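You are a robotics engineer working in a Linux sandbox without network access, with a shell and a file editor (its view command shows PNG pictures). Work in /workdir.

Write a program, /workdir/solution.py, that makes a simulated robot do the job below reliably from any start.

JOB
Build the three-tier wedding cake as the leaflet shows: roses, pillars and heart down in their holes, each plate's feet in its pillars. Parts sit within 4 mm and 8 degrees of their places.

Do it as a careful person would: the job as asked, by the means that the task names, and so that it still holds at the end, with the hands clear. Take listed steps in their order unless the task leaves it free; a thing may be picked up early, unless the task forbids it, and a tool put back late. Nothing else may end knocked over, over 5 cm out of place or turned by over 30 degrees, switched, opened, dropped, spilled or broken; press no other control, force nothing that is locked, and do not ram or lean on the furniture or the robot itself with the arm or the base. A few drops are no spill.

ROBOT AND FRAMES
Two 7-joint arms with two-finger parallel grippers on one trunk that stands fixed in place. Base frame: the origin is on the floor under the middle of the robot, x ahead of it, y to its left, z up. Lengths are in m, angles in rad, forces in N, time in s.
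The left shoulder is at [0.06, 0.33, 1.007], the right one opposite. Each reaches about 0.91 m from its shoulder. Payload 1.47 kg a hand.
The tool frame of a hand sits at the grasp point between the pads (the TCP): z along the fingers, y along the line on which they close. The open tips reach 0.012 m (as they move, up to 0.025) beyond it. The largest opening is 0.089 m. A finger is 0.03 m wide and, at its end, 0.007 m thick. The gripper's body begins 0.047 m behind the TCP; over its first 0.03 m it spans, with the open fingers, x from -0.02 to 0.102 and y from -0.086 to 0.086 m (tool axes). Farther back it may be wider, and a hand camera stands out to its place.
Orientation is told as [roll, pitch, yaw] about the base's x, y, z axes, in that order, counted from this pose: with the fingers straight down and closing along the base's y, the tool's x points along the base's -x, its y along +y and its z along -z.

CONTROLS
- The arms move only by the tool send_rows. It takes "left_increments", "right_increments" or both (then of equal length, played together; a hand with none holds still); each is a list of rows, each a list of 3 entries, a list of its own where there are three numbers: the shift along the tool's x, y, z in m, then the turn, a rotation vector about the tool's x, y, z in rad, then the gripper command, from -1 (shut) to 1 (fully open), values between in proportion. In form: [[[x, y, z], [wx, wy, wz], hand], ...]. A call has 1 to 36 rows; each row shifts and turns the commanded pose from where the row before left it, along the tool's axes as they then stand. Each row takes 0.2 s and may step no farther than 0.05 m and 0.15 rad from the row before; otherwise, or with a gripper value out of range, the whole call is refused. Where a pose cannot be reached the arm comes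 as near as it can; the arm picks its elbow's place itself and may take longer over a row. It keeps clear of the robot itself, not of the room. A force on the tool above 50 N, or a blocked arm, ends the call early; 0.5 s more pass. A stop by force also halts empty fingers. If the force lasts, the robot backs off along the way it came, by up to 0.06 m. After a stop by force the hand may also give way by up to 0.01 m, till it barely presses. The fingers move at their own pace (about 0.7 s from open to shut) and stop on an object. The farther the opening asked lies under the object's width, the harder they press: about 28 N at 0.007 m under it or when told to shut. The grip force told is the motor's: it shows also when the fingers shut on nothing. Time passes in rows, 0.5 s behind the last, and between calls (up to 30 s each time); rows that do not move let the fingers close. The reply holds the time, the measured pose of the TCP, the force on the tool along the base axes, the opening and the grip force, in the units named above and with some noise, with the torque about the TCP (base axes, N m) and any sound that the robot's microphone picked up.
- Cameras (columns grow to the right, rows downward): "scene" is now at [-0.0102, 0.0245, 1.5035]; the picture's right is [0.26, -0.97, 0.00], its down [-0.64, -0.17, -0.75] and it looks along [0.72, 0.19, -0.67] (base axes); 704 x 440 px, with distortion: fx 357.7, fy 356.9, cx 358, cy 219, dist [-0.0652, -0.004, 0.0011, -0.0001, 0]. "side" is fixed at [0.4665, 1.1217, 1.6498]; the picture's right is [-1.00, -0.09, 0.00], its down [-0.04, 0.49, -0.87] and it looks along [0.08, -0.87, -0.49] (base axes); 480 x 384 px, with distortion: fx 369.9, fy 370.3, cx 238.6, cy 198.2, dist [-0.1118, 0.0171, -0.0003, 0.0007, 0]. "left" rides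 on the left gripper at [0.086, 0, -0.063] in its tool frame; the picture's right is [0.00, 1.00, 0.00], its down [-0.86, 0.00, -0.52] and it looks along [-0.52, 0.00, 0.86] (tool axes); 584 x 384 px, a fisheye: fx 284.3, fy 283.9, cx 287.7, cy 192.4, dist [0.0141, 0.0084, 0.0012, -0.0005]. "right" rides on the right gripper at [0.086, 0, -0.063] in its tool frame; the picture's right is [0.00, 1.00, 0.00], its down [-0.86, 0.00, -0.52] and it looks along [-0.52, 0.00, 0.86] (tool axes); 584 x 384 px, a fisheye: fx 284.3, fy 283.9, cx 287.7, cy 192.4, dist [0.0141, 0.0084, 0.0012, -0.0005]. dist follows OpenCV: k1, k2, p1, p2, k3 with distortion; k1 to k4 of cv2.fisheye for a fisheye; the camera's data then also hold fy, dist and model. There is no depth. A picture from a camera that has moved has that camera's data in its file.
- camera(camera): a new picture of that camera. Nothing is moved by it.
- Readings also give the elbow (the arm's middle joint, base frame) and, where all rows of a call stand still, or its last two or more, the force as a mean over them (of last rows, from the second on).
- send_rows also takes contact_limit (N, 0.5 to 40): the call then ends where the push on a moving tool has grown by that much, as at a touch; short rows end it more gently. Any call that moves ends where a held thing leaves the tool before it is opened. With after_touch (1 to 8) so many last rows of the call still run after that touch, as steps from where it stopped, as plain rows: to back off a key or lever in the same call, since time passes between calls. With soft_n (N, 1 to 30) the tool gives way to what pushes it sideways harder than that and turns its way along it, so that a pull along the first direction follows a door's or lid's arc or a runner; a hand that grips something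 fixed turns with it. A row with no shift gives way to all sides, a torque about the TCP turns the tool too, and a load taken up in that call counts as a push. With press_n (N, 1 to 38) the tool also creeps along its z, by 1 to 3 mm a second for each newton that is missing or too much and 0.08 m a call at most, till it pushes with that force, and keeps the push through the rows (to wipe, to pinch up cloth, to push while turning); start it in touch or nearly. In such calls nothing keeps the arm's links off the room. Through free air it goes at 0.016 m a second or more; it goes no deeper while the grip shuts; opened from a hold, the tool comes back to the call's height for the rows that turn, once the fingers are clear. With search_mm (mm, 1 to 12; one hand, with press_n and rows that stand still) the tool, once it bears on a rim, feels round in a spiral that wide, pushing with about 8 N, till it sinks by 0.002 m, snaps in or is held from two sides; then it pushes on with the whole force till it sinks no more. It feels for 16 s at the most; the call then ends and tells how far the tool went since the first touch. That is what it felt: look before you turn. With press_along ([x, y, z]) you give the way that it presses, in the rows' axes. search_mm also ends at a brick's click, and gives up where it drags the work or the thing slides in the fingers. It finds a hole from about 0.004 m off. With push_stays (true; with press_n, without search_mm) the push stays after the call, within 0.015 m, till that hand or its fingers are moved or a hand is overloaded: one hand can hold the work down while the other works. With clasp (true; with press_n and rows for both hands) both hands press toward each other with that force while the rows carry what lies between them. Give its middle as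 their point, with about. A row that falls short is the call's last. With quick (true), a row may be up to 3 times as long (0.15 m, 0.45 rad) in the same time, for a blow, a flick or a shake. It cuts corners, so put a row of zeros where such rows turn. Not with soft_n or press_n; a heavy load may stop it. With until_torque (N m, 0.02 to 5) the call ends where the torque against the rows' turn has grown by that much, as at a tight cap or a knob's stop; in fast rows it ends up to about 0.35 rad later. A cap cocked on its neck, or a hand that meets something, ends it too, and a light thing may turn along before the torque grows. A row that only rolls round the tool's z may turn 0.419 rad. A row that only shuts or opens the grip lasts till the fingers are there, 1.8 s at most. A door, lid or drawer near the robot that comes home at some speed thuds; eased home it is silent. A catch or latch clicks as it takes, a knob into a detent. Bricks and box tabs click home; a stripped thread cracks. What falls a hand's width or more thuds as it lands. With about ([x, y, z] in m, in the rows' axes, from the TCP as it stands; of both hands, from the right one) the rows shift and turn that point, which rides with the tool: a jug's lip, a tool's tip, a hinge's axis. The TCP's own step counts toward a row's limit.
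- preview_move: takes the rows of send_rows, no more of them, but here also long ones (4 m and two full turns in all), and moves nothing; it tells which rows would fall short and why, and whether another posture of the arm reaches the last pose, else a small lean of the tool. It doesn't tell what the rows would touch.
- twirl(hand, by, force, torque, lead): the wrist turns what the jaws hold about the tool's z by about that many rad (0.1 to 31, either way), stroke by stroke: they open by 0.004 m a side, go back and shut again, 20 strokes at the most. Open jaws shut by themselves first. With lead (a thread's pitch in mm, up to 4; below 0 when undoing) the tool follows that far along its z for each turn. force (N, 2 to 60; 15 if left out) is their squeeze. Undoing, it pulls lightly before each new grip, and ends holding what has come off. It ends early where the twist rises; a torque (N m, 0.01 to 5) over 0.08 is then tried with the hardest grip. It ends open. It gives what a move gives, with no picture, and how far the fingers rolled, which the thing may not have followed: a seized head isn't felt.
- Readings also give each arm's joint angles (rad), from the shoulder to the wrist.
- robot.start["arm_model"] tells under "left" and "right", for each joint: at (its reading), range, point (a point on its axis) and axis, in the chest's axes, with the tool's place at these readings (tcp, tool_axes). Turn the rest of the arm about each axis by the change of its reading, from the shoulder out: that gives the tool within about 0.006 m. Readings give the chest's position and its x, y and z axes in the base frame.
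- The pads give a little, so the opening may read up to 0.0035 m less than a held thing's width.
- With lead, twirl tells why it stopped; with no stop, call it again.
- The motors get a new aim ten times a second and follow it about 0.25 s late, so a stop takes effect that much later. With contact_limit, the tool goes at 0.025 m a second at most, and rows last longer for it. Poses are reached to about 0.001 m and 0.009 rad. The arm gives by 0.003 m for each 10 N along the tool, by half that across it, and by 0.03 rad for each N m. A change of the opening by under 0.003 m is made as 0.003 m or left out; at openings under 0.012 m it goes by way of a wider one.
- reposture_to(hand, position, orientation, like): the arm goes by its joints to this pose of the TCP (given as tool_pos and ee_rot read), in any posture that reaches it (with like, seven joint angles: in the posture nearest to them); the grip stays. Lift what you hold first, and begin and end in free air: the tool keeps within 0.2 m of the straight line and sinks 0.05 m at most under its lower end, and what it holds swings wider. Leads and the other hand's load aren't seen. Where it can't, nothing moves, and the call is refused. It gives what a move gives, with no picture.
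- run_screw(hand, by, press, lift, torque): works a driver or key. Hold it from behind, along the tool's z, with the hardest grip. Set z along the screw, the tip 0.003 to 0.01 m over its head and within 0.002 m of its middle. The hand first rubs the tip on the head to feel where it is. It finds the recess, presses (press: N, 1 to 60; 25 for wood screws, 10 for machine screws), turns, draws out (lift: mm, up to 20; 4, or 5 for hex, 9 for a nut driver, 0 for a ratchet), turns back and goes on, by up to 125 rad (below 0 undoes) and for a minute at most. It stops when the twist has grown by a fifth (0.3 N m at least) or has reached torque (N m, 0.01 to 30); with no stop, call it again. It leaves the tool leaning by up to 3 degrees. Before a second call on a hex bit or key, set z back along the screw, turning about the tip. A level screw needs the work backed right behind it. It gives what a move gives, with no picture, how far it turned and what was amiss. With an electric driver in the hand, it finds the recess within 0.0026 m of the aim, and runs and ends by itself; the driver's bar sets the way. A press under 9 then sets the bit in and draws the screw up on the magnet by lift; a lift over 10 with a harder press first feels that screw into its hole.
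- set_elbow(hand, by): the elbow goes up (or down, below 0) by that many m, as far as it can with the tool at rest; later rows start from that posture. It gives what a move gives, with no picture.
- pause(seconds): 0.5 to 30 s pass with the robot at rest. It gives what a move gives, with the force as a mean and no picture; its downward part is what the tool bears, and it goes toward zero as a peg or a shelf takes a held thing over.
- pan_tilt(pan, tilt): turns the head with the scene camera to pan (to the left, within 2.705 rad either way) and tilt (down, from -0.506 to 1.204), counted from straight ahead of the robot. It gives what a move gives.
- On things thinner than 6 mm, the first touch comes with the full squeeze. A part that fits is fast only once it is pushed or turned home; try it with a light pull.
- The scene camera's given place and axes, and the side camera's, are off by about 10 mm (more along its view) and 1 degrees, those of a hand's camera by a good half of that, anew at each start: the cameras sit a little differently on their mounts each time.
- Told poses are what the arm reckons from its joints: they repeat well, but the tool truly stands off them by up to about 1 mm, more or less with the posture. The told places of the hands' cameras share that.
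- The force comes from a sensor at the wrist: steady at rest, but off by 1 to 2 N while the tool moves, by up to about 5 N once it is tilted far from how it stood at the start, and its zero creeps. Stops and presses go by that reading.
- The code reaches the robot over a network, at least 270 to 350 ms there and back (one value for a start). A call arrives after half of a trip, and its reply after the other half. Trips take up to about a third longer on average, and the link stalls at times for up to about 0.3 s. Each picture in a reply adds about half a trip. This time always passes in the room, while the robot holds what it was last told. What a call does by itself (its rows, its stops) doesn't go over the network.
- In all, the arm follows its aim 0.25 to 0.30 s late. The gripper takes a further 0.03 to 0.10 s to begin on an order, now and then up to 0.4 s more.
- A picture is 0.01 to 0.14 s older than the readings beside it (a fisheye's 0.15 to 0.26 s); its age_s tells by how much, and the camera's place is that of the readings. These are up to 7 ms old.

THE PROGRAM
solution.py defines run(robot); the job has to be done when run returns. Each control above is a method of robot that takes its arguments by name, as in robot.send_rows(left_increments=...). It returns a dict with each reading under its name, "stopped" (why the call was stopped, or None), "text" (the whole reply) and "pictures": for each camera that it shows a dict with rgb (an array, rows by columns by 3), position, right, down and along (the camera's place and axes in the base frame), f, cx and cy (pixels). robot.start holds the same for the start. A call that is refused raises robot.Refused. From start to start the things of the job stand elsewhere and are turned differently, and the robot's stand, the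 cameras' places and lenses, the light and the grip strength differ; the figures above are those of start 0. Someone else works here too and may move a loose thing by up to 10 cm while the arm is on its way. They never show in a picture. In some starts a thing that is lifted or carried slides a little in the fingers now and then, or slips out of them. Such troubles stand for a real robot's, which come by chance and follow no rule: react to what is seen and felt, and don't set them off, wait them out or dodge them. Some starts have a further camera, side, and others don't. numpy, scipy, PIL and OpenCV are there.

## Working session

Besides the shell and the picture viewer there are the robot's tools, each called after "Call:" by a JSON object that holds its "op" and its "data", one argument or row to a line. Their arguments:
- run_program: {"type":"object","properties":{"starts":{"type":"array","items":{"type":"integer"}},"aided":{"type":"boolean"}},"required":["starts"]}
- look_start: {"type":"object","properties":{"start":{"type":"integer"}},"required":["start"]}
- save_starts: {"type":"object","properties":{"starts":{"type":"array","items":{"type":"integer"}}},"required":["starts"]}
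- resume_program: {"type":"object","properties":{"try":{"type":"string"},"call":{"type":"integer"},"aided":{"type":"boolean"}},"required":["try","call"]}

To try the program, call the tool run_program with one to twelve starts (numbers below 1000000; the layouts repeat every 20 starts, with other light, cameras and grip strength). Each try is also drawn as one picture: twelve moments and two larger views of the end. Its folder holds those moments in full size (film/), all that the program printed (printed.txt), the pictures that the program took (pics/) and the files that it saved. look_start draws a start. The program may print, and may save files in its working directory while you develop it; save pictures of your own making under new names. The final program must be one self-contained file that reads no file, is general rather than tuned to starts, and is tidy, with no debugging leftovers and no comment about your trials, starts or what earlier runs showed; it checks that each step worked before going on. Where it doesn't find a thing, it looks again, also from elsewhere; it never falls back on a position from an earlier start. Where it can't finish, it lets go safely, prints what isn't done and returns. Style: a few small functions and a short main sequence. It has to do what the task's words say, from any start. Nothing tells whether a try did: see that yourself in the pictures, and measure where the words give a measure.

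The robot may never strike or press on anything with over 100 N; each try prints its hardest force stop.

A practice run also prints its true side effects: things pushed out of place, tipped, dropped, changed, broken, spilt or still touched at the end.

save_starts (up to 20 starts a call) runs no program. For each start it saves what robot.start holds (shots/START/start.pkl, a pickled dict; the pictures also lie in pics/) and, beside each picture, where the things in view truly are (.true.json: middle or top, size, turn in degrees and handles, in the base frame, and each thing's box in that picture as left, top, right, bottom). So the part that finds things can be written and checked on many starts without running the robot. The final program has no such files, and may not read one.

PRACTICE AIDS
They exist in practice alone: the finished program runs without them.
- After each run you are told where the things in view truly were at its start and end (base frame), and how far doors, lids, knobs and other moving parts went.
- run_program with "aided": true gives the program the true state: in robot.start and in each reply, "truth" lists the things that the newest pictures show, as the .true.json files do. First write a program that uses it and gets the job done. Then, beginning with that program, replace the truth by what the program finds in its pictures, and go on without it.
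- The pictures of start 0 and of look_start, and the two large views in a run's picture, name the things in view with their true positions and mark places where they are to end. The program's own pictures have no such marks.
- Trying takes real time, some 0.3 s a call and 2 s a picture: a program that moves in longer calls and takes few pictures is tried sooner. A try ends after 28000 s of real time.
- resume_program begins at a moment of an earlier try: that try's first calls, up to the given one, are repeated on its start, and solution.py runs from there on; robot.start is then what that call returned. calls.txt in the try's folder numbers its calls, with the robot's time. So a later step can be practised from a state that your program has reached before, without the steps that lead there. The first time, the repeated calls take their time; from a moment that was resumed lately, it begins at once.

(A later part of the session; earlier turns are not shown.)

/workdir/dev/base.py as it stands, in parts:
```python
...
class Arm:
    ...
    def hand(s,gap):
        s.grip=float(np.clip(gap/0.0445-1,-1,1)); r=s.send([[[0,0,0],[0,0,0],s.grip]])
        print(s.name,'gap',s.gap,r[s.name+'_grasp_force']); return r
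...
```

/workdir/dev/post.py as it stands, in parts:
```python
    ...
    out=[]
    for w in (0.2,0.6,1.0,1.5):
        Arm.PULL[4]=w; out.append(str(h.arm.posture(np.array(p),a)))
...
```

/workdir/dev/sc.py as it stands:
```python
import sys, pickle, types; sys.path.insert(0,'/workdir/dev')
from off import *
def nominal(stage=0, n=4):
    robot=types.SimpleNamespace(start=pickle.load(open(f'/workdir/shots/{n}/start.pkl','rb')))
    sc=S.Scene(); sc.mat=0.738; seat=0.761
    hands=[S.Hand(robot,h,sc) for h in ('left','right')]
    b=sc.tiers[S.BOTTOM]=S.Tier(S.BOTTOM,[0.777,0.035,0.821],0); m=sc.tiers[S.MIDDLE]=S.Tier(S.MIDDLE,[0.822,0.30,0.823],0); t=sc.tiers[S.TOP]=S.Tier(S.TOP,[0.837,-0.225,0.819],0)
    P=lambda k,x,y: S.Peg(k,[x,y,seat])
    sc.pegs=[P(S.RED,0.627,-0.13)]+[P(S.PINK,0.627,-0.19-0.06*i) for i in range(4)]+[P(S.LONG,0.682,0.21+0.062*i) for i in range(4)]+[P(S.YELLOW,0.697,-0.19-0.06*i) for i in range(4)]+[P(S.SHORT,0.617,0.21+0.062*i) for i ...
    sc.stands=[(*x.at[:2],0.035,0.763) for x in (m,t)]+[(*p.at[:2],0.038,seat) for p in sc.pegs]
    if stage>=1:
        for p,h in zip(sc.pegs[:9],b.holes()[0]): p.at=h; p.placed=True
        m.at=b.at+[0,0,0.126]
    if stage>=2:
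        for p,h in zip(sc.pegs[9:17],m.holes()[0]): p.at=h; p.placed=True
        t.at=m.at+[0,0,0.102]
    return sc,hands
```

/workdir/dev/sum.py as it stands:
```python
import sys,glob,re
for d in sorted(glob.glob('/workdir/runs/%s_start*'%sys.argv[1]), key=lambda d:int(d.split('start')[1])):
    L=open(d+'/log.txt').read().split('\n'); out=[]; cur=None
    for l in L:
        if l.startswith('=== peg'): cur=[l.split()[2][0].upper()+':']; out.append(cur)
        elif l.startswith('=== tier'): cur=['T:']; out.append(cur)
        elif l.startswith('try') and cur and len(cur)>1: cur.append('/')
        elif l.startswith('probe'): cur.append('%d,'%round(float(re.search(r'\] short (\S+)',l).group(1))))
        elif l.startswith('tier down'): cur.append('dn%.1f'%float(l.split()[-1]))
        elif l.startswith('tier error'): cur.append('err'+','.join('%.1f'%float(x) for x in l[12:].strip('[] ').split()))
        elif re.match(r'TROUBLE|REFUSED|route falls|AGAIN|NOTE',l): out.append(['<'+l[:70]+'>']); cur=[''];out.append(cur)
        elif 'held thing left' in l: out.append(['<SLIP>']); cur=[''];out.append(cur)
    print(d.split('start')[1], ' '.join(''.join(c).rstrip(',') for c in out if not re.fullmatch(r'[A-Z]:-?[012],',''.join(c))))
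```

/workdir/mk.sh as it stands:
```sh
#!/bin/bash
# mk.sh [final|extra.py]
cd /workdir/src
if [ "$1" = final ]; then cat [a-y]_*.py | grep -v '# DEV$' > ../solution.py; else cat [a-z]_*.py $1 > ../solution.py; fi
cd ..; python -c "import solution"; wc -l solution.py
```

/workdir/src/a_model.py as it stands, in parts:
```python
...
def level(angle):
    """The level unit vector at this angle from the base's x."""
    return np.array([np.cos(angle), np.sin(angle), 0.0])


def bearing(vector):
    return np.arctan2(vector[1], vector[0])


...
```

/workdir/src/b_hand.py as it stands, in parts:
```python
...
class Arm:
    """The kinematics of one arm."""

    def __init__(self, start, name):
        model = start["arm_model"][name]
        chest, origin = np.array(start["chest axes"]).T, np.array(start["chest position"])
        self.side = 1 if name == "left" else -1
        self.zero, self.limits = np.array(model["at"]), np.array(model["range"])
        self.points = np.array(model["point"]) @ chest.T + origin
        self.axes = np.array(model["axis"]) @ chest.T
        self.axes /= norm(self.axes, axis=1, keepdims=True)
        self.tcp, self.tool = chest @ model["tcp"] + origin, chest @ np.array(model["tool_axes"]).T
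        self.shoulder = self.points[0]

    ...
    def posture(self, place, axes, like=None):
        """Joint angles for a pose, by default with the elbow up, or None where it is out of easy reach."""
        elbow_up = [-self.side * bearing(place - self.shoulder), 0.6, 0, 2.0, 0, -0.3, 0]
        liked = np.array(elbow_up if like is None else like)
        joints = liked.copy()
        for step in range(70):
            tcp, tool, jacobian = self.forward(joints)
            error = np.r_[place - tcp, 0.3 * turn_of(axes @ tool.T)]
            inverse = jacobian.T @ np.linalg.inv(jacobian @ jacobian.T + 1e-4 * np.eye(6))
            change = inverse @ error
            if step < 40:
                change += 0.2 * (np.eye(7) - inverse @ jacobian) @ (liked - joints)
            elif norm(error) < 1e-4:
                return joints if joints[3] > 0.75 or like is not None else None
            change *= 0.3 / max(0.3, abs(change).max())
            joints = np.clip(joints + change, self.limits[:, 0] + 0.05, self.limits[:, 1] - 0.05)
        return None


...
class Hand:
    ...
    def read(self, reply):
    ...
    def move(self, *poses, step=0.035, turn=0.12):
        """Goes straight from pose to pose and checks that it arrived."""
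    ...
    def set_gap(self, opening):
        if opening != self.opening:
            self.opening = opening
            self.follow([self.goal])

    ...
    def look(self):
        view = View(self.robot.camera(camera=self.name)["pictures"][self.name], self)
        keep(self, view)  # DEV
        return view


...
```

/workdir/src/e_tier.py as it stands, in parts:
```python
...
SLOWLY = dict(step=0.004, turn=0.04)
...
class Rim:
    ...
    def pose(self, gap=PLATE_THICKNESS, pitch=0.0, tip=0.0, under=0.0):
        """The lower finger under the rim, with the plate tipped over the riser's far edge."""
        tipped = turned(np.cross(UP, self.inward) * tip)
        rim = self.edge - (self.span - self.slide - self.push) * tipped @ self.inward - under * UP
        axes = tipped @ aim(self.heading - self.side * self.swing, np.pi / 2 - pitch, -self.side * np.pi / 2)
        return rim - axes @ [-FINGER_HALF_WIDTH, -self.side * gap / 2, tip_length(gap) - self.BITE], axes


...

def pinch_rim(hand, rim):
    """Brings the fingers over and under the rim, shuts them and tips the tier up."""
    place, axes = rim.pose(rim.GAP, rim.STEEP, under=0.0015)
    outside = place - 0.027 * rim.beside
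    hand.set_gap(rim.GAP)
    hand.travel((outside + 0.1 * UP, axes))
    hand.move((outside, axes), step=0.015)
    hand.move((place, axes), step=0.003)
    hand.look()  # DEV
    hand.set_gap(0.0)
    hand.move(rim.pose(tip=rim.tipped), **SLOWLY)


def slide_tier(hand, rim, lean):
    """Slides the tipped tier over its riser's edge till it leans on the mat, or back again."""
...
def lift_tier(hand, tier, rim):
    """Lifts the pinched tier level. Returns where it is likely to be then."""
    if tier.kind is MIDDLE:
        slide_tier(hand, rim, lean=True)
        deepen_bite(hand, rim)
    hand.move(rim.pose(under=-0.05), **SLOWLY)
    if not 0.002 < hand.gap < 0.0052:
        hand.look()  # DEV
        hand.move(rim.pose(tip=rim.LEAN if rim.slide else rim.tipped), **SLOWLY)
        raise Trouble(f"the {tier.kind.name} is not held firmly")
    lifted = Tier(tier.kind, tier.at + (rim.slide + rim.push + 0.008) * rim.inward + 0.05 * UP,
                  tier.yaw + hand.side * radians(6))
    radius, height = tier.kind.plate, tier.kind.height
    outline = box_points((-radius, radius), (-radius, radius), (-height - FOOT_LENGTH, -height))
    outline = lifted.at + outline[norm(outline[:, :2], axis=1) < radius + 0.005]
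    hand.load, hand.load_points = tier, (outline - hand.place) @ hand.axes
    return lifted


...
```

```bash
cd /workdir && python - <<'E'
p='src/b_hand.py'; s=open(p).read()
s=s.replace('''    """The kinematics of one arm."""

''','''    """The kinematics of one arm."""

    PULL = np.array([0.2, 0.2, 0.2, 0.2, 1.0, 0.2, 0.2])  # toward the liked posture; the forearm's roll matters most

''')
s=s.replace('''        elbow_up = [-self.side * bearing(place - self.shoulder), 0.6, 0, 2.0, 0, -0.3, 0]
''','''        roll = 0.8 * abs(axes[2, 1])  # with one finger over the other, this keeps the wrist's motor off the table
        elbow_up = [-self.side * bearing(place - self.shoulder), 0.6, 0, 2.0, roll, -0.3, 0]
''')
s=s.replace("change += 0.2 * (np.eye(7) - inverse @ jacobian) @ (liked - joints)","change += (np.eye(7) - inverse @ jacobian) @ (self.PULL * (liked - joints))")
open(p,'w').write(s)
E
./mk.sh; sed -i 's/for w in (0.2,0.6,1.0,1.5)/for w in (0.2,1.0)/' dev/post.py; python dev/post.py; grep -E "^right (rows|repo)" runs/030_start57/log.txt | head -20 | cut -c1-170;  grep -E "^right (rows|repo)" runs/029_start47/log.txt | head -20 | cut -c1-170
```

```text
1271 solution.py
heart above  r [ 0.94  0.79 -0.48  1.96  0.73 -0.44 -0.05] [ 1.12  0.86 -0.79  2.03  0.25 -0.38  0.54]
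heart back   r [ 0.83  0.57 -0.21  2.12  0.97 -0.6  -0.36] [ 1.36  0.74 -0.94  2.27  0.28 -0.4   0.55]
heart grip   r [ 0.86  0.87 -0.32  1.91  0.87 -0.55 -0.15] [ 1.17  1.   -0.8   2.03  0.3  -0.41  0.65]
heart pre    r [ 1.26  0.54 -0.82  1.46 -0.41  0.52  0.99] [ 1.41  0.65 -1.07  1.47 -0.09  0.48  0.8 ]
heart put    r [ 0.98  0.78 -0.68  1.15 -0.23  0.51  0.85] [ 1.04  0.82 -0.8   1.16 -0.08  0.5   0.77]
short pre    l [ 1.37  0.71 -1.05  1.72  0.04  0.16  0.7 ] [ 1.36  0.7  -1.04  1.72  0.01  0.16  0.72]
short pre14  l [ 1.07  0.49 -0.68  1.82  0.06 -0.04  0.31] [ 1.06  0.49 -0.68  1.82  0.02 -0.04  0.34]
long pick    l [ 0.43  0.69 -0.09  2.21  0.42 -0.75 -0.05] [ 0.63  0.71 -0.34  2.23  0.3  -0.71  0.17]
rest         r [-0.32  0.33  0.04  2.35 -0.15 -0.59  0.06] [-0.4   0.33  0.13  2.36 -0.11 -0.58  0.01]
rest         l [-0.32  0.33  0.04  2.35 -0.15 -0.59  0.06] [-0.4   0.33  0.13  2.36 -0.11 -0.59  0.01]
over         l [-0.35  0.07 -0.04  2.52 -0.71 -0.51  0.43] [-0.51  0.07  0.12  2.52 -0.7  -0.51  0.41]
over         l [ 0.12 -0.04  0.08  2.66  0.35 -0.5  -0.2 ] [ 0.05 -0.04  0.14  2.66  0.35 -0.5  -0.2 ]
over         l [ 0.5   0.05  0.06  2.54  0.72 -0.52 -0.43] [ 0.62  0.05 -0.05  2.54  0.71 -0.51 -0.42]
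circle       l [-0.26  0.5   0.37  2.11 -0.44 -0.38  0.09] [-0.38  0.52  0.56  2.13 -0.17 -0.36 -0.22]
circle       r [-0.15  0.57  0.39  2.   -0.35 -0.32  0.  ] [-0.22  0.58  0.51  2.02 -0.13 -0.32 -0.24]
pinch        l [-0.48  0.96  0.44  1.27  0.93  0.45 -0.08] [-0.56  0.99  0.58  1.29  0.75  0.39  0.  ]
pinch        r [-0.33  0.96  0.46  1.29  0.95  0.3  -0.03] [-0.42  0.99  0.6   1.31  0.75  0.23  0.08]
right rows 1 at [ 0.4392 -0.149   1.0599] err [0. 0. 0.] q [ 1.51 -0.36 -0.9   1.98 -0.28  1.4  -2.44] F [ 0.  -0.1  0. ] gap 0.0 t 8.7 G 22.0 
right rows 21 at [ 0.4393 -0.1486  1.0596] err [ 0.1  0.4 -0.3] q [ 1.08 -0.24 -0.56  1.98 -0.13  1.36 -0.14] F [-0.4  0.5  0. ] gap 0.0 t 13.8 G 22.4 
right reposture [ 0.5194 -0.2841  1.0147] err [-0.225  0.3   -0.175] q [ 0.19 -0.38 -0.1   2.47  0.02  0.55 -0.3 ] dq 0.0 gap 0.0 t 55.0 
right reposture [ 0.6001 -0.4198  0.9696] err [ 0.1  0.2 -0.4] q [-0.51  0.06  0.13  2.52 -0.7  -0.5   0.42] dq 0.01 gap 0.0 t 57.3 
right rows 1 at [ 0.6003 -0.4197  0.9699] err [ 0.3  0.3 -0.1] q [-0.51  0.06  0.12  2.52 -0.7  -0.5   0.42] F [ 0.  -0.3  0.2] gap 0.0 t 58.4 G 22.1 
right reposture [ 0.5795 -0.2895  0.9701] err [-0.5  0.5  0.1] q [-0.18 -0.04  0.36  2.67  0.3  -0.5  -0.15] dq 0.23 gap 0.0 t 61.2 
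right rows 1 at [ 0.5798 -0.2899  0.97  ] err [-0.2  0.1  0. ] q [-0.18 -0.04  0.36  2.67  0.3  -0.5  -0.15] F [ 0.  -0.2  0.3] gap 0.0 t 62.3 G 22.3 
right reposture [ 0.5698 -0.1496  0.9703] err [-0.2  0.4  0.3] q [ 0.55  0.05  0.02  2.53  0.74 -0.52 -0.44] dq 0.08 gap 0.0 t 64.8 
right rows 1 at [ 0.5699 -0.1499  0.9703] err [-0.1  0.1  0.3] q [ 0.55  0.05  0.03  2.53  0.74 -0.52 -0.44] F [ 0.  -0.5  0.2] gap 0.0 t 65.8 G 22.7 
right reposture [ 0.7319 -0.1459  0.9282] err [-0.2098  0.6702  0.1753] q [-0.25  0.57  0.54  2.   -0.08 -0.29 -0.29] dq 0.04 gap 0.0 t 68.5 
right rows 1 at [ 0.7322 -0.1463  0.9282] err [0.0902 0.2702 0.1753] q [-0.25  0.57  0.54  2.   -0.08 -0.29 -0.29] F [0.4 0.1 0.5] gap 0.0 t 69.6 G 22.7 
right rows 6 at [ 0.6734 -0.0328  0.9096] err [ 0.3817 -1.2984  0.1203] q [ 0.38  0.55  0.1   2.09  0.09 -0.55 -0.73] F [ 0.3 -0.3  0.5] gap 0.0 t 72.2 G 23.0 
right rows 11 at [ 0.675  -0.0358  0.9091] err [-0.2382  0.3067 -0.3797] q [ 0.08  0.61  0.51  2.07  0.35 -0.58  0.1 ] F [ 0.1 -0.3  0.8] gap 0.0 t 75.9 G 22.3 
right rows 6 at [ 0.6608 -0.0403  0.9202] err [-0.0452 -0.0924 -0.0401] q [ 0.18  0.68  0.34  2.14  0.07 -0.96 -0.24] F [0.1 0.1 0.7] gap 0.0 t 78.5 G 21.8 
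right rows 4 at [0.6229 0.0805 0.9278] err [ 0.879  -1.2938 -0.2247] q [ 0.83  0.56 -0.01  1.86  1.   -0.37 -0.75] F [ 0.3 -0.4  0.2] gap 0.0 t 81.6 G 23.0 
right rows 4 at [0.6963 0.0225 0.9034] err [-0.9731  0.1589 -0.2762] q [ 0.92  0.95 -0.2   1.22  1.87 -0.6  -1.29] F [-0.4 -0.2  0.2] gap 0.0 t 84.6 G 22.8 
right rows 2 at [0.6968 0.0234 0.9443] err [0.0134 0.9794 0.7619] q [ 0.86  0.9  -0.1   1.14  1.93 -0.67 -1.46] F [-0.1  0.   0.2] gap 0.0 t 86.5 G 23.2 
right reposture [ 0.6596 -0.47    0.9385] err [-0.3579 -0.0328 -0.2698] q [-0.39  0.33  0.13  2.35 -0.1  -0.59  0.  ] dq 0.01 gap 0.0 t 91.3 
right rows 1 at [ 0.6601 -0.4699  0.9387] err [ 0.1421  0.0672 -0.0698] q [-0.39  0.33  0.13  2.35 -0.11 -0.58  0.  ] F [-0.3  0.1 -0.3] gap 0.0 t 92.4 G 22.5 
right reposture [ 0.6441 -0.1981  0.8201] err [ 0.3088 -0.1653 -0.6698] q [ 0.2   0.63  0.02  2.33 -0.01 -0.81 -0.01] dq 0.01 gap 0.0 t 100.0 
right rows 1 at [ 0.4482 -0.6706  1.0174] err [0.2 0.  0. ] q [-0.64  0.13 -0.09  1.74  0.01  1.27  2.41] F [0.1 0.1 0. ] gap 0.0 t 8.1 G 22.8 
right rows 21 at [ 0.4483 -0.6704  1.0173] err [ 0.3  0.2 -0.1] q [-0.72  0.13  0.    1.74 -0.    1.27  0.01] F [-0.1  0.1 -0.4] gap 0.0 t 13.2 G 23.1 
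right reposture [ 0.5245 -0.5447  0.9941] err [0.425 0.55  0.425] q [-0.37 -0.17 -0.09  2.33  0.24  0.5  -0.26] dq 0.01 gap 0.0 t 53.5 
right reposture [ 0.6    -0.4196  0.9703] err [0.  0.4 0.3] q [-0.47  0.07  0.08  2.52 -0.71 -0.51  0.42] dq 0.12 gap 0.0 t 55.7 
right rows 1 at [ 0.6    -0.4198  0.9703] err [0.  0.2 0.3] q [-0.47  0.07  0.08  2.52 -0.71 -0.51  0.42] F [-0.2  0.2  0.2] gap 0.0 t 56.7 G 22.6 
right reposture [ 0.5797 -0.2895  0.9699] err [-0.3  0.5 -0.1] q [-0.13 -0.04  0.32  2.67  0.32 -0.5  -0.17] dq 0.25 gap 0.0 t 59.5 
right rows 1 at [ 0.5799 -0.2898  0.9698] err [-0.1  0.2 -0.2] q [-0.14 -0.04  0.32  2.67  0.32 -0.5  -0.17] F [ 0.4  0.1 -0.2] gap 0.0 t 60.5 G 22.6 
right reposture [ 0.5701 -0.1494  0.9699] err [ 0.1  0.6 -0.1] q [ 0.44  0.05  0.14  2.54  0.72 -0.52 -0.43] dq 0.07 gap 0.0 t 62.8 
right rows 1 at [ 0.5702 -0.1498  0.9702] err [0.2 0.2 0.2] q [ 0.43  0.05  0.14  2.54  0.71 -0.52 -0.43] F [ 0.2  0.4 -0.1] gap 0.0 t 63.9 G 22.6 
right reposture [ 0.7279 -0.1256  0.9228] err [ 0.6953 -0.3845 -0.2354] q [-0.18  0.58  0.47  1.99 -0.22 -0.3  -0.14] dq 0.12 gap 0.0 t 66.9 
right rows 1 at [ 0.7275 -0.1251  0.9227] err [ 0.2953  0.1155 -0.3354] q [-0.18  0.58  0.47  1.99 -0.22 -0.3  -0.14] F [ 0.2  0.2 -0.2] gap 0.0 t 68.0 G 23.0 
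right rows 6 at [ 0.6641 -0.0124  0.9043] err [-0.4631 -0.3597 -0.1903] q [ 0.49  0.56 -0.    2.09  0.01 -0.56 -0.62] F [-0.2  0.2 -0.3] gap 0.0 t 70.8 G 22.9 
right rows 11 at [ 0.6667 -0.0158  0.9045] err [-0.2253  0.7741  0.0097] q [ 0.19  0.6   0.4   2.07  0.28 -0.57  0.2 ] F [-0.2  0.4 -0.3] gap 0.0 t 74.3 G 22.7 
right rows 6 at [ 0.6529 -0.0208  0.9156] err [0.2333 0.3206 0.3493] q [ 0.3   0.68  0.23  2.13  0.03 -0.97 -0.16] F [ 0.   0.4 -0.1] gap 0.0 t 76.8 G 22.5 
right rows 4 at [0.609  0.1007 0.9237] err [-1.0671  1.0857  0.6646] q [ 0.91  0.56 -0.08  1.89  0.87 -0.35 -0.59] F [0.1 0.7 0. ] gap 0.0 t 79.0 G 22.7 
right rows 4 at [0.688  0.0424 0.8986] err [ 0.8775 -0.719  -0.0869] q [ 1.55  1.28 -1.17  1.65  1.23  0.11  0.05] F [ 0.1  0.2 -0.3] gap 0.0 t 81.3 G 22.2 
right rows 2 at [0.6873 0.0423 0.9378] err [-0.2613 -0.4595 -0.8434] q [ 1.58  1.23 -1.24  1.67  1.18  0.18  0.07] F [ 0.   0.5 -0.3] gap 0.0 t 83.0 G 22.4 
right reposture [ 0.6594 -0.4693  0.9381] err [-0.5796  0.6608  0.323 ] q [-0.29  0.32  0.01  2.36 -0.16 -0.59  0.08] dq 0.03 gap 0.0 t 87.6 
right rows 1 at [ 0.6599 -0.4698  0.9374] err [-0.0796  0.1608 -0.377 ] q [-0.29  0.32  0.01  2.35 -0.16 -0.59  0.08] F [ 0.1  0.3 -0.2] gap 0.0 t 88.6 G 23.0 
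right reposture [ 0.6415 -0.1904  0.82  ] err [-0.5346 -0.1109  0.223 ] q [ 0.56  0.66 -0.1   2.26  0.6  -0.77 -0.09] dq 0.01 gap 0.0 t 95.7 
```

Call:
{"op": "run_program", "data": {
  "starts": [51,54,28,56,57,62]
}}

```text
start 51: the program ran to its end; ended at 742 s after 450 calls; force stops 0; side effects: none; picture: runs/031_start51/film.png
truly, at the start (base frame, m): bottom cake tier middle [0.778, 0.051, 0.779], turned -91.0 degrees; pink sugar rose middle [0.625, -0.353, 0.762], turned -91.0 degrees; pink sugar rose middle [0.625, -0.293, 0.762], turned -91.0 degrees; pink sugar rose middle [0.626, -0.233, 0.762], turned -91.0 degrees; pink sugar rose middle [0.626, -0.173, 0.762], turned -91.0 degrees; large red sugar rose middle [0.627, -0.113, 0.765], turned -91.0 degrees; long pillar middle [0.685, 0.227, 0.783], turned -91.0 degrees; long pillar middle [0.686, 0.289, 0.783], turned -91.0 degrees; long pillar middle [0.686, 0.351, 0.783], turned -91.0 degrees; long pillar middle [0.687, 0.413, 0.783], turned -91.0 degrees; middle cake tier middle [0.826, 0.315, 0.79], turned -91.0 degrees; small yellow sugar rose middle [0.695, -0.354, 0.76], turned -91.0 degrees; small yellow sugar rose middle [0.695, -0.294, 0.76], turned -91.0 degrees; small yellow sugar rose middle [0.696, -0.234, 0.76], turned -91.0 degrees; small yellow sugar rose middle [0.696, -0.174, 0.76], turned -91.0 degrees; short pillar middle [0.62, 0.227, 0.773], turned -91.0 degrees
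truly, at the end (base frame, m): bottom cake tier middle [0.778, 0.051, 0.779], turned -91.0 degrees; pink sugar rose middle [0.699, 0.052, 0.822], turned -57.0 degrees; pink sugar rose middle [0.778, -0.028, 0.822], turned -71.0 degrees; pink sugar rose middle [0.779, 0.13, 0.822], turned -68.0 degrees; pink sugar rose middle [0.858, 0.05, 0.822], turned -111.0 degrees; large red sugar rose middle [0.779, 0.051, 0.825], turned -82.0 degrees; long pillar middle [0.815, 0.013, 0.843], turned -103.0 degrees; long pillar middle [0.816, 0.087, 0.843], turned -97.0 degrees; long pillar middle [0.741, 0.014, 0.843], turned -118.0 degrees; long pillar middle [0.742, 0.088, 0.843], turned -118.0 degrees; middle cake tier middle [0.778, 0.05, 0.913], turned -91.0 degrees; small yellow sugar rose middle [0.726, 0.052, 0.945], turned -58.0 degrees; small yellow sugar rose middle [0.777, -0.003, 0.945], turned -70.0 degrees; small yellow sugar rose middle [0.779, 0.102, 0.945], turned -69.0 degrees; short pillar middle [0.803, 0.023, 0.958], turned -83.0 degrees; short pillar middle [0.805, 0.074, 0.958], turned -97.0 degrees
The cake is built.

start 54: the program ran to its end; ended at 779 s after 454 calls; force stops 0; side effects: none; picture: runs/031_start54/film.png
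truly, at the start (base frame, m): bottom cake tier middle [0.783, 0.045, 0.779], turned -92.0 degrees; pink sugar rose middle [0.616, -0.353, 0.762], turned -92.0 degrees; pink sugar rose middle [0.618, -0.293, 0.762], turned -92.0 degrees; pink sugar rose middle [0.621, -0.233, 0.762], turned -92.0 degrees; pink sugar rose middle [0.623, -0.173, 0.762], turned -92.0 degrees; large red sugar rose middle [0.626, -0.113, 0.765], turned -92.0 degrees; long pillar middle [0.696, 0.224, 0.783], turned -92.0 degrees; long pillar middle [0.698, 0.286, 0.783], turned -92.0 degrees; long pillar middle [0.701, 0.348, 0.783], turned -92.0 degrees; long pillar middle [0.704, 0.41, 0.783], turned -92.0 degrees; middle cake tier middle [0.839, 0.308, 0.79], turned -92.0 degrees; small yellow sugar rose middle [0.686, -0.356, 0.76], turned -92.0 degrees; small yellow sugar rose middle [0.688, -0.296, 0.76], turned -92.0 degrees; small yellow sugar rose middle [0.691, -0.236, 0.76], turned -92.0 degrees; small yellow sugar rose middle [0.693, -0.176, 0.76], turned -92.0 degrees; short pillar middle [0.631, 0.227, 0.773], turned -92.0 degrees
truly, at the end (base frame, m): bottom cake tier middle [0.783, 0.045, 0.779], turned -92.0 degrees; pink sugar rose middle [0.704, 0.049, 0.822], turned -56.0 degrees; pink sugar rose middle [0.779, -0.033, 0.822], turned -75.0 degrees; pink sugar rose middle [0.786, 0.125, 0.822], turned -73.0 degrees; pink sugar rose middle [0.861, 0.042, 0.822], turned -81.0 degrees; large red sugar rose middle [0.783, 0.046, 0.825], turned -85.0 degrees; long pillar middle [0.818, 0.007, 0.843], turned -106.0 degrees; long pillar middle [0.821, 0.08, 0.843], turned -107.0 degrees; long pillar middle [0.745, 0.01, 0.843], turned -121.0 degrees; long pillar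 middle [0.748, 0.084, 0.843], turned -120.0 degrees; middle cake tier middle [0.783, 0.046, 0.913], turned -93.0 degrees; small yellow sugar rose middle [0.731, 0.049, 0.945], turned -61.0 degrees; small yellow sugar rose middle [0.78, -0.005, 0.945], turned -74.0 degrees; small yellow sugar rose middle [0.785, 0.099, 0.945], turned -74.0 degrees; short pillar middle [0.808, 0.019, 0.958], turned -92.0 degrees; short pillar middle [0.81, 0.07, 0.958], turned -107.0 degrees
The cake is built.

start 28: the program ran to its end; ended at 785 s after 450 calls; force stops 0; side effects: none; picture: runs/031_start28/film.png
truly, at the start (base frame, m): bottom cake tier middle [0.775, 0.047, 0.779], turned -90.0 degrees; pink sugar rose middle [0.626, -0.358, 0.762], turned -90.0 degrees; pink sugar rose middle [0.626, -0.298, 0.762], turned -90.0 degrees; pink sugar rose middle [0.626, -0.238, 0.762], turned -90.0 degrees; pink sugar rose middle [0.626, -0.178, 0.762], turned -90.0 degrees; large red sugar rose middle [0.625, -0.118, 0.765], turned -90.0 degrees; long pillar middle [0.679, 0.222, 0.783], turned -90.0 degrees; long pillar middle [0.679, 0.284, 0.783], turned -90.0 degrees; long pillar middle [0.679, 0.346, 0.783], turned -90.0 degrees; long pillar middle [0.679, 0.408, 0.783], turned -90.0 degrees; middle cake tier middle [0.819, 0.312, 0.79], turned -90.0 degrees; small yellow sugar rose middle [0.696, -0.358, 0.76], turned -90.0 degrees; small yellow sugar rose middle [0.696, -0.298, 0.76], turned -90.0 degrees; small yellow sugar rose middle [0.696, -0.238, 0.76], turned -90.0 degrees; small yellow sugar rose middle [0.696, -0.178, 0.76], turned -90.0 degrees; short pillar middle [0.614, 0.222, 0.773], turned -90.0 degrees
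truly, at the end (base frame, m): bottom cake tier middle [0.775, 0.047, 0.779], turned -90.0 degrees; pink sugar rose middle [0.696, 0.047, 0.822], turned -56.0 degrees; pink sugar rose middle [0.775, -0.031, 0.822], turned -70.0 degrees; pink sugar rose middle [0.775, 0.126, 0.822], turned -67.0 degrees; pink sugar rose middle [0.854, 0.047, 0.822], turned -79.0 degrees; large red sugar rose middle [0.775, 0.048, 0.825], turned -81.0 degrees; long pillar middle [0.812, 0.011, 0.843], turned -115.0 degrees; long pillar middle [0.812, 0.084, 0.843], turned -110.0 degrees; long pillar middle [0.738, 0.01, 0.843], turned -117.0 degrees; long pillar middle [0.738, 0.084, 0.843], turned -118.0 degrees; middle cake tier middle [0.776, 0.048, 0.913], turned -90.0 degrees; small yellow sugar rose middle [0.724, 0.048, 0.945], turned -57.0 degrees; small yellow sugar rose middle [0.776, -0.004, 0.945], turned -68.0 degrees; small yellow sugar rose middle [0.775, 0.1, 0.945], turned -68.0 degrees; short pillar middle [0.802, 0.022, 0.958], turned -74.0 degrees; short pillar middle [0.802, 0.073, 0.958], turned -111.0 degrees
The cake is built.

start 56: the program ran to its end; ended at 801 s after 465 calls; force stops 0; side effects: none; picture: runs/031_start56/film.png
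truly, at the start (base frame, m): bottom cake tier middle [0.786, 0.042, 0.779], turned -90.0 degrees; pink sugar rose middle [0.639, -0.364, 0.762], turned -90.0 degrees; pink sugar rose middle [0.639, -0.304, 0.762], turned -90.0 degrees; pink sugar rose middle [0.638, -0.244, 0.762], turned -90.0 degrees; pink sugar rose middle [0.638, -0.184, 0.762], turned -90.0 degrees; large red sugar rose middle [0.637, -0.124, 0.765], turned -90.0 degrees; long pillar middle [0.689, 0.216, 0.783], turned -90.0 degrees; long pillar middle [0.689, 0.278, 0.783], turned -90.0 degrees; long pillar middle [0.688, 0.34, 0.783], turned -90.0 degrees; long pillar middle [0.688, 0.402, 0.783], turned -90.0 degrees; middle cake tier middle [0.829, 0.308, 0.79], turned -90.0 degrees; small yellow sugar rose middle [0.709, -0.363, 0.76], turned -90.0 degrees; small yellow sugar rose middle [0.709, -0.303, 0.76], turned -90.0 degrees; small yellow sugar rose middle [0.708, -0.243, 0.76], turned -90.0 degrees; small yellow sugar rose middle [0.708, -0.183, 0.76], turned -90.0 degrees; short pillar middle [0.624, 0.216, 0.773], turned -90.0 degrees
truly, at the end (base frame, m): bottom cake tier middle [0.786, 0.042, 0.779], turned -90.0 degrees; pink sugar rose middle [0.707, 0.041, 0.822], turned -51.0 degrees; pink sugar rose middle [0.787, -0.038, 0.822], turned -68.0 degrees; pink sugar rose middle [0.786, 0.122, 0.822], turned -66.0 degrees; large red sugar rose middle [0.786, 0.042, 0.825], turned -81.0 degrees; long pillar middle [0.824, 0.006, 0.843], turned -114.0 degrees; long pillar middle [0.823, 0.08, 0.843], turned -108.0 degrees; long pillar middle [0.75, 0.005, 0.843], turned -121.0 degrees; long pillar middle [0.749, 0.078, 0.843], turned -116.0 degrees; middle cake tier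 middle [0.787, 0.042, 0.913], turned -89.0 degrees; small yellow sugar rose middle [0.734, 0.04, 0.945], turned -52.0 degrees; small yellow sugar rose middle [0.788, -0.01, 0.945], turned -79.0 degrees; small yellow sugar rose middle [0.786, 0.093, 0.945], turned -71.0 degrees; short pillar middle [0.813, 0.016, 0.958], turned -75.0 degrees; short pillar middle [0.812, 0.067, 0.958], turned -96.0 degrees; short pillar middle [0.762, 0.015, 0.958], turned -127.0 degrees
The cake is built.

start 57: the program ran to its end; ended at 777 s after 450 calls; force stops 0; side effects: none; picture: runs/031_start57/film.png
truly, at the start (base frame, m): bottom cake tier middle [0.785, 0.027, 0.779], turned -91.0 degrees; pink sugar rose middle [0.628, -0.375, 0.762], turned -91.0 degrees; pink sugar rose middle [0.629, -0.315, 0.762], turned -91.0 degrees; pink sugar rose middle [0.63, -0.255, 0.762], turned -91.0 degrees; pink sugar rose middle [0.631, -0.195, 0.762], turned -91.0 degrees; large red sugar rose middle [0.632, -0.135, 0.765], turned -91.0 degrees; long pillar middle [0.694, 0.204, 0.783], turned -91.0 degrees; long pillar middle [0.695, 0.266, 0.783], turned -91.0 degrees; long pillar middle [0.696, 0.328, 0.783], turned -91.0 degrees; long pillar middle [0.697, 0.39, 0.783], turned -91.0 degrees; middle cake tier middle [0.835, 0.291, 0.79], turned -91.0 degrees; small yellow sugar rose middle [0.698, -0.377, 0.76], turned -91.0 degrees; small yellow sugar rose middle [0.699, -0.317, 0.76], turned -91.0 degrees; small yellow sugar rose middle [0.7, -0.257, 0.76], turned -91.0 degrees; small yellow sugar rose middle [0.701, -0.197, 0.76], turned -91.0 degrees; short pillar middle [0.629, 0.205, 0.773], turned -91.0 degrees
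truly, at the end (base frame, m): bottom cake tier middle [0.785, 0.027, 0.779], turned -91.0 degrees; pink sugar rose middle [0.707, 0.028, 0.822], turned -57.0 degrees; pink sugar rose middle [0.784, -0.052, 0.822], turned -71.0 degrees; pink sugar rose middle [0.787, 0.106, 0.822], turned -68.0 degrees; pink sugar rose middle [0.865, 0.026, 0.822], turned -81.0 degrees; large red sugar rose middle [0.785, 0.027, 0.825], turned -83.0 degrees; long pillar middle [0.822, -0.011, 0.843], turned -110.0 degrees; long pillar middle [0.823, 0.062, 0.843], turned -110.0 degrees; long pillar middle [0.748, -0.009, 0.843], turned -117.0 degrees; long pillar middle [0.75, 0.064, 0.843], turned -118.0 degrees; middle cake tier middle [0.786, 0.026, 0.913], turned -92.0 degrees; small yellow sugar rose middle [0.734, 0.027, 0.945], turned -59.0 degrees; small yellow sugar rose middle [0.785, -0.026, 0.945], turned -69.0 degrees; small yellow sugar rose middle [0.787, 0.078, 0.945], turned -69.0 degrees; short pillar middle [0.81, -0.001, 0.958], turned -91.0 degrees; short pillar middle [0.811, 0.05, 0.958], turned -111.0 degrees
The cake is built.

start 62: the program ran to its end; ended at 774 s after 453 calls; force stops 0; side effects: none; picture: runs/031_start62/film.png
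truly, at the start (base frame, m): bottom cake tier middle [0.784, 0.051, 0.779], turned -88.0 degrees; pink sugar rose middle [0.645, -0.358, 0.762], turned -88.0 degrees; pink sugar rose middle [0.644, -0.298, 0.762], turned -88.0 degrees; pink sugar rose middle [0.642, -0.238, 0.762], turned -88.0 degrees; pink sugar rose middle [0.64, -0.178, 0.762], turned -88.0 degrees; large red sugar rose middle [0.639, -0.118, 0.765], turned -88.0 degrees; long pillar middle [0.684, 0.223, 0.783], turned -88.0 degrees; long pillar middle [0.682, 0.285, 0.783], turned -88.0 degrees; long pillar middle [0.68, 0.347, 0.783], turned -88.0 degrees; long pillar middle [0.679, 0.409, 0.783], turned -88.0 degrees; middle cake tier middle [0.821, 0.317, 0.79], turned -88.0 degrees; small yellow sugar rose middle [0.715, -0.356, 0.76], turned -88.0 degrees; small yellow sugar rose middle [0.714, -0.296, 0.76], turned -88.0 degrees; small yellow sugar rose middle [0.712, -0.236, 0.76], turned -88.0 degrees; small yellow sugar rose middle [0.71, -0.176, 0.76], turned -88.0 degrees; short pillar middle [0.619, 0.221, 0.773], turned -88.0 degrees
truly, at the end (base frame, m): bottom cake tier middle [0.784, 0.051, 0.779], turned -88.0 degrees; pink sugar rose middle [0.705, 0.049, 0.822], turned -55.0 degrees; pink sugar rose middle [0.787, -0.028, 0.822], turned -69.0 degrees; pink sugar rose middle [0.781, 0.131, 0.822], turned -65.0 degrees; pink sugar rose middle [0.863, 0.053, 0.822], turned -82.0 degrees; large red sugar rose middle [0.784, 0.052, 0.825], turned -80.0 degrees; long pillar middle [0.821, 0.015, 0.843], turned -113.0 degrees; long pillar middle [0.82, 0.089, 0.843], turned -108.0 degrees; long pillar middle [0.748, 0.013, 0.843], turned -115.0 degrees; long pillar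 middle [0.746, 0.087, 0.843], turned -115.0 degrees; middle cake tier middle [0.783, 0.052, 0.913], turned -89.0 degrees; small yellow sugar rose middle [0.731, 0.05, 0.945], turned -54.0 degrees; small yellow sugar rose middle [0.784, 0.0, 0.945], turned -74.0 degrees; small yellow sugar rose middle [0.782, 0.104, 0.945], turned -67.0 degrees; short pillar middle [0.809, 0.026, 0.958], turned -73.0 degrees; short pillar middle [0.808, 0.077, 0.958], turned -92.0 degrees
The cake is built.
```

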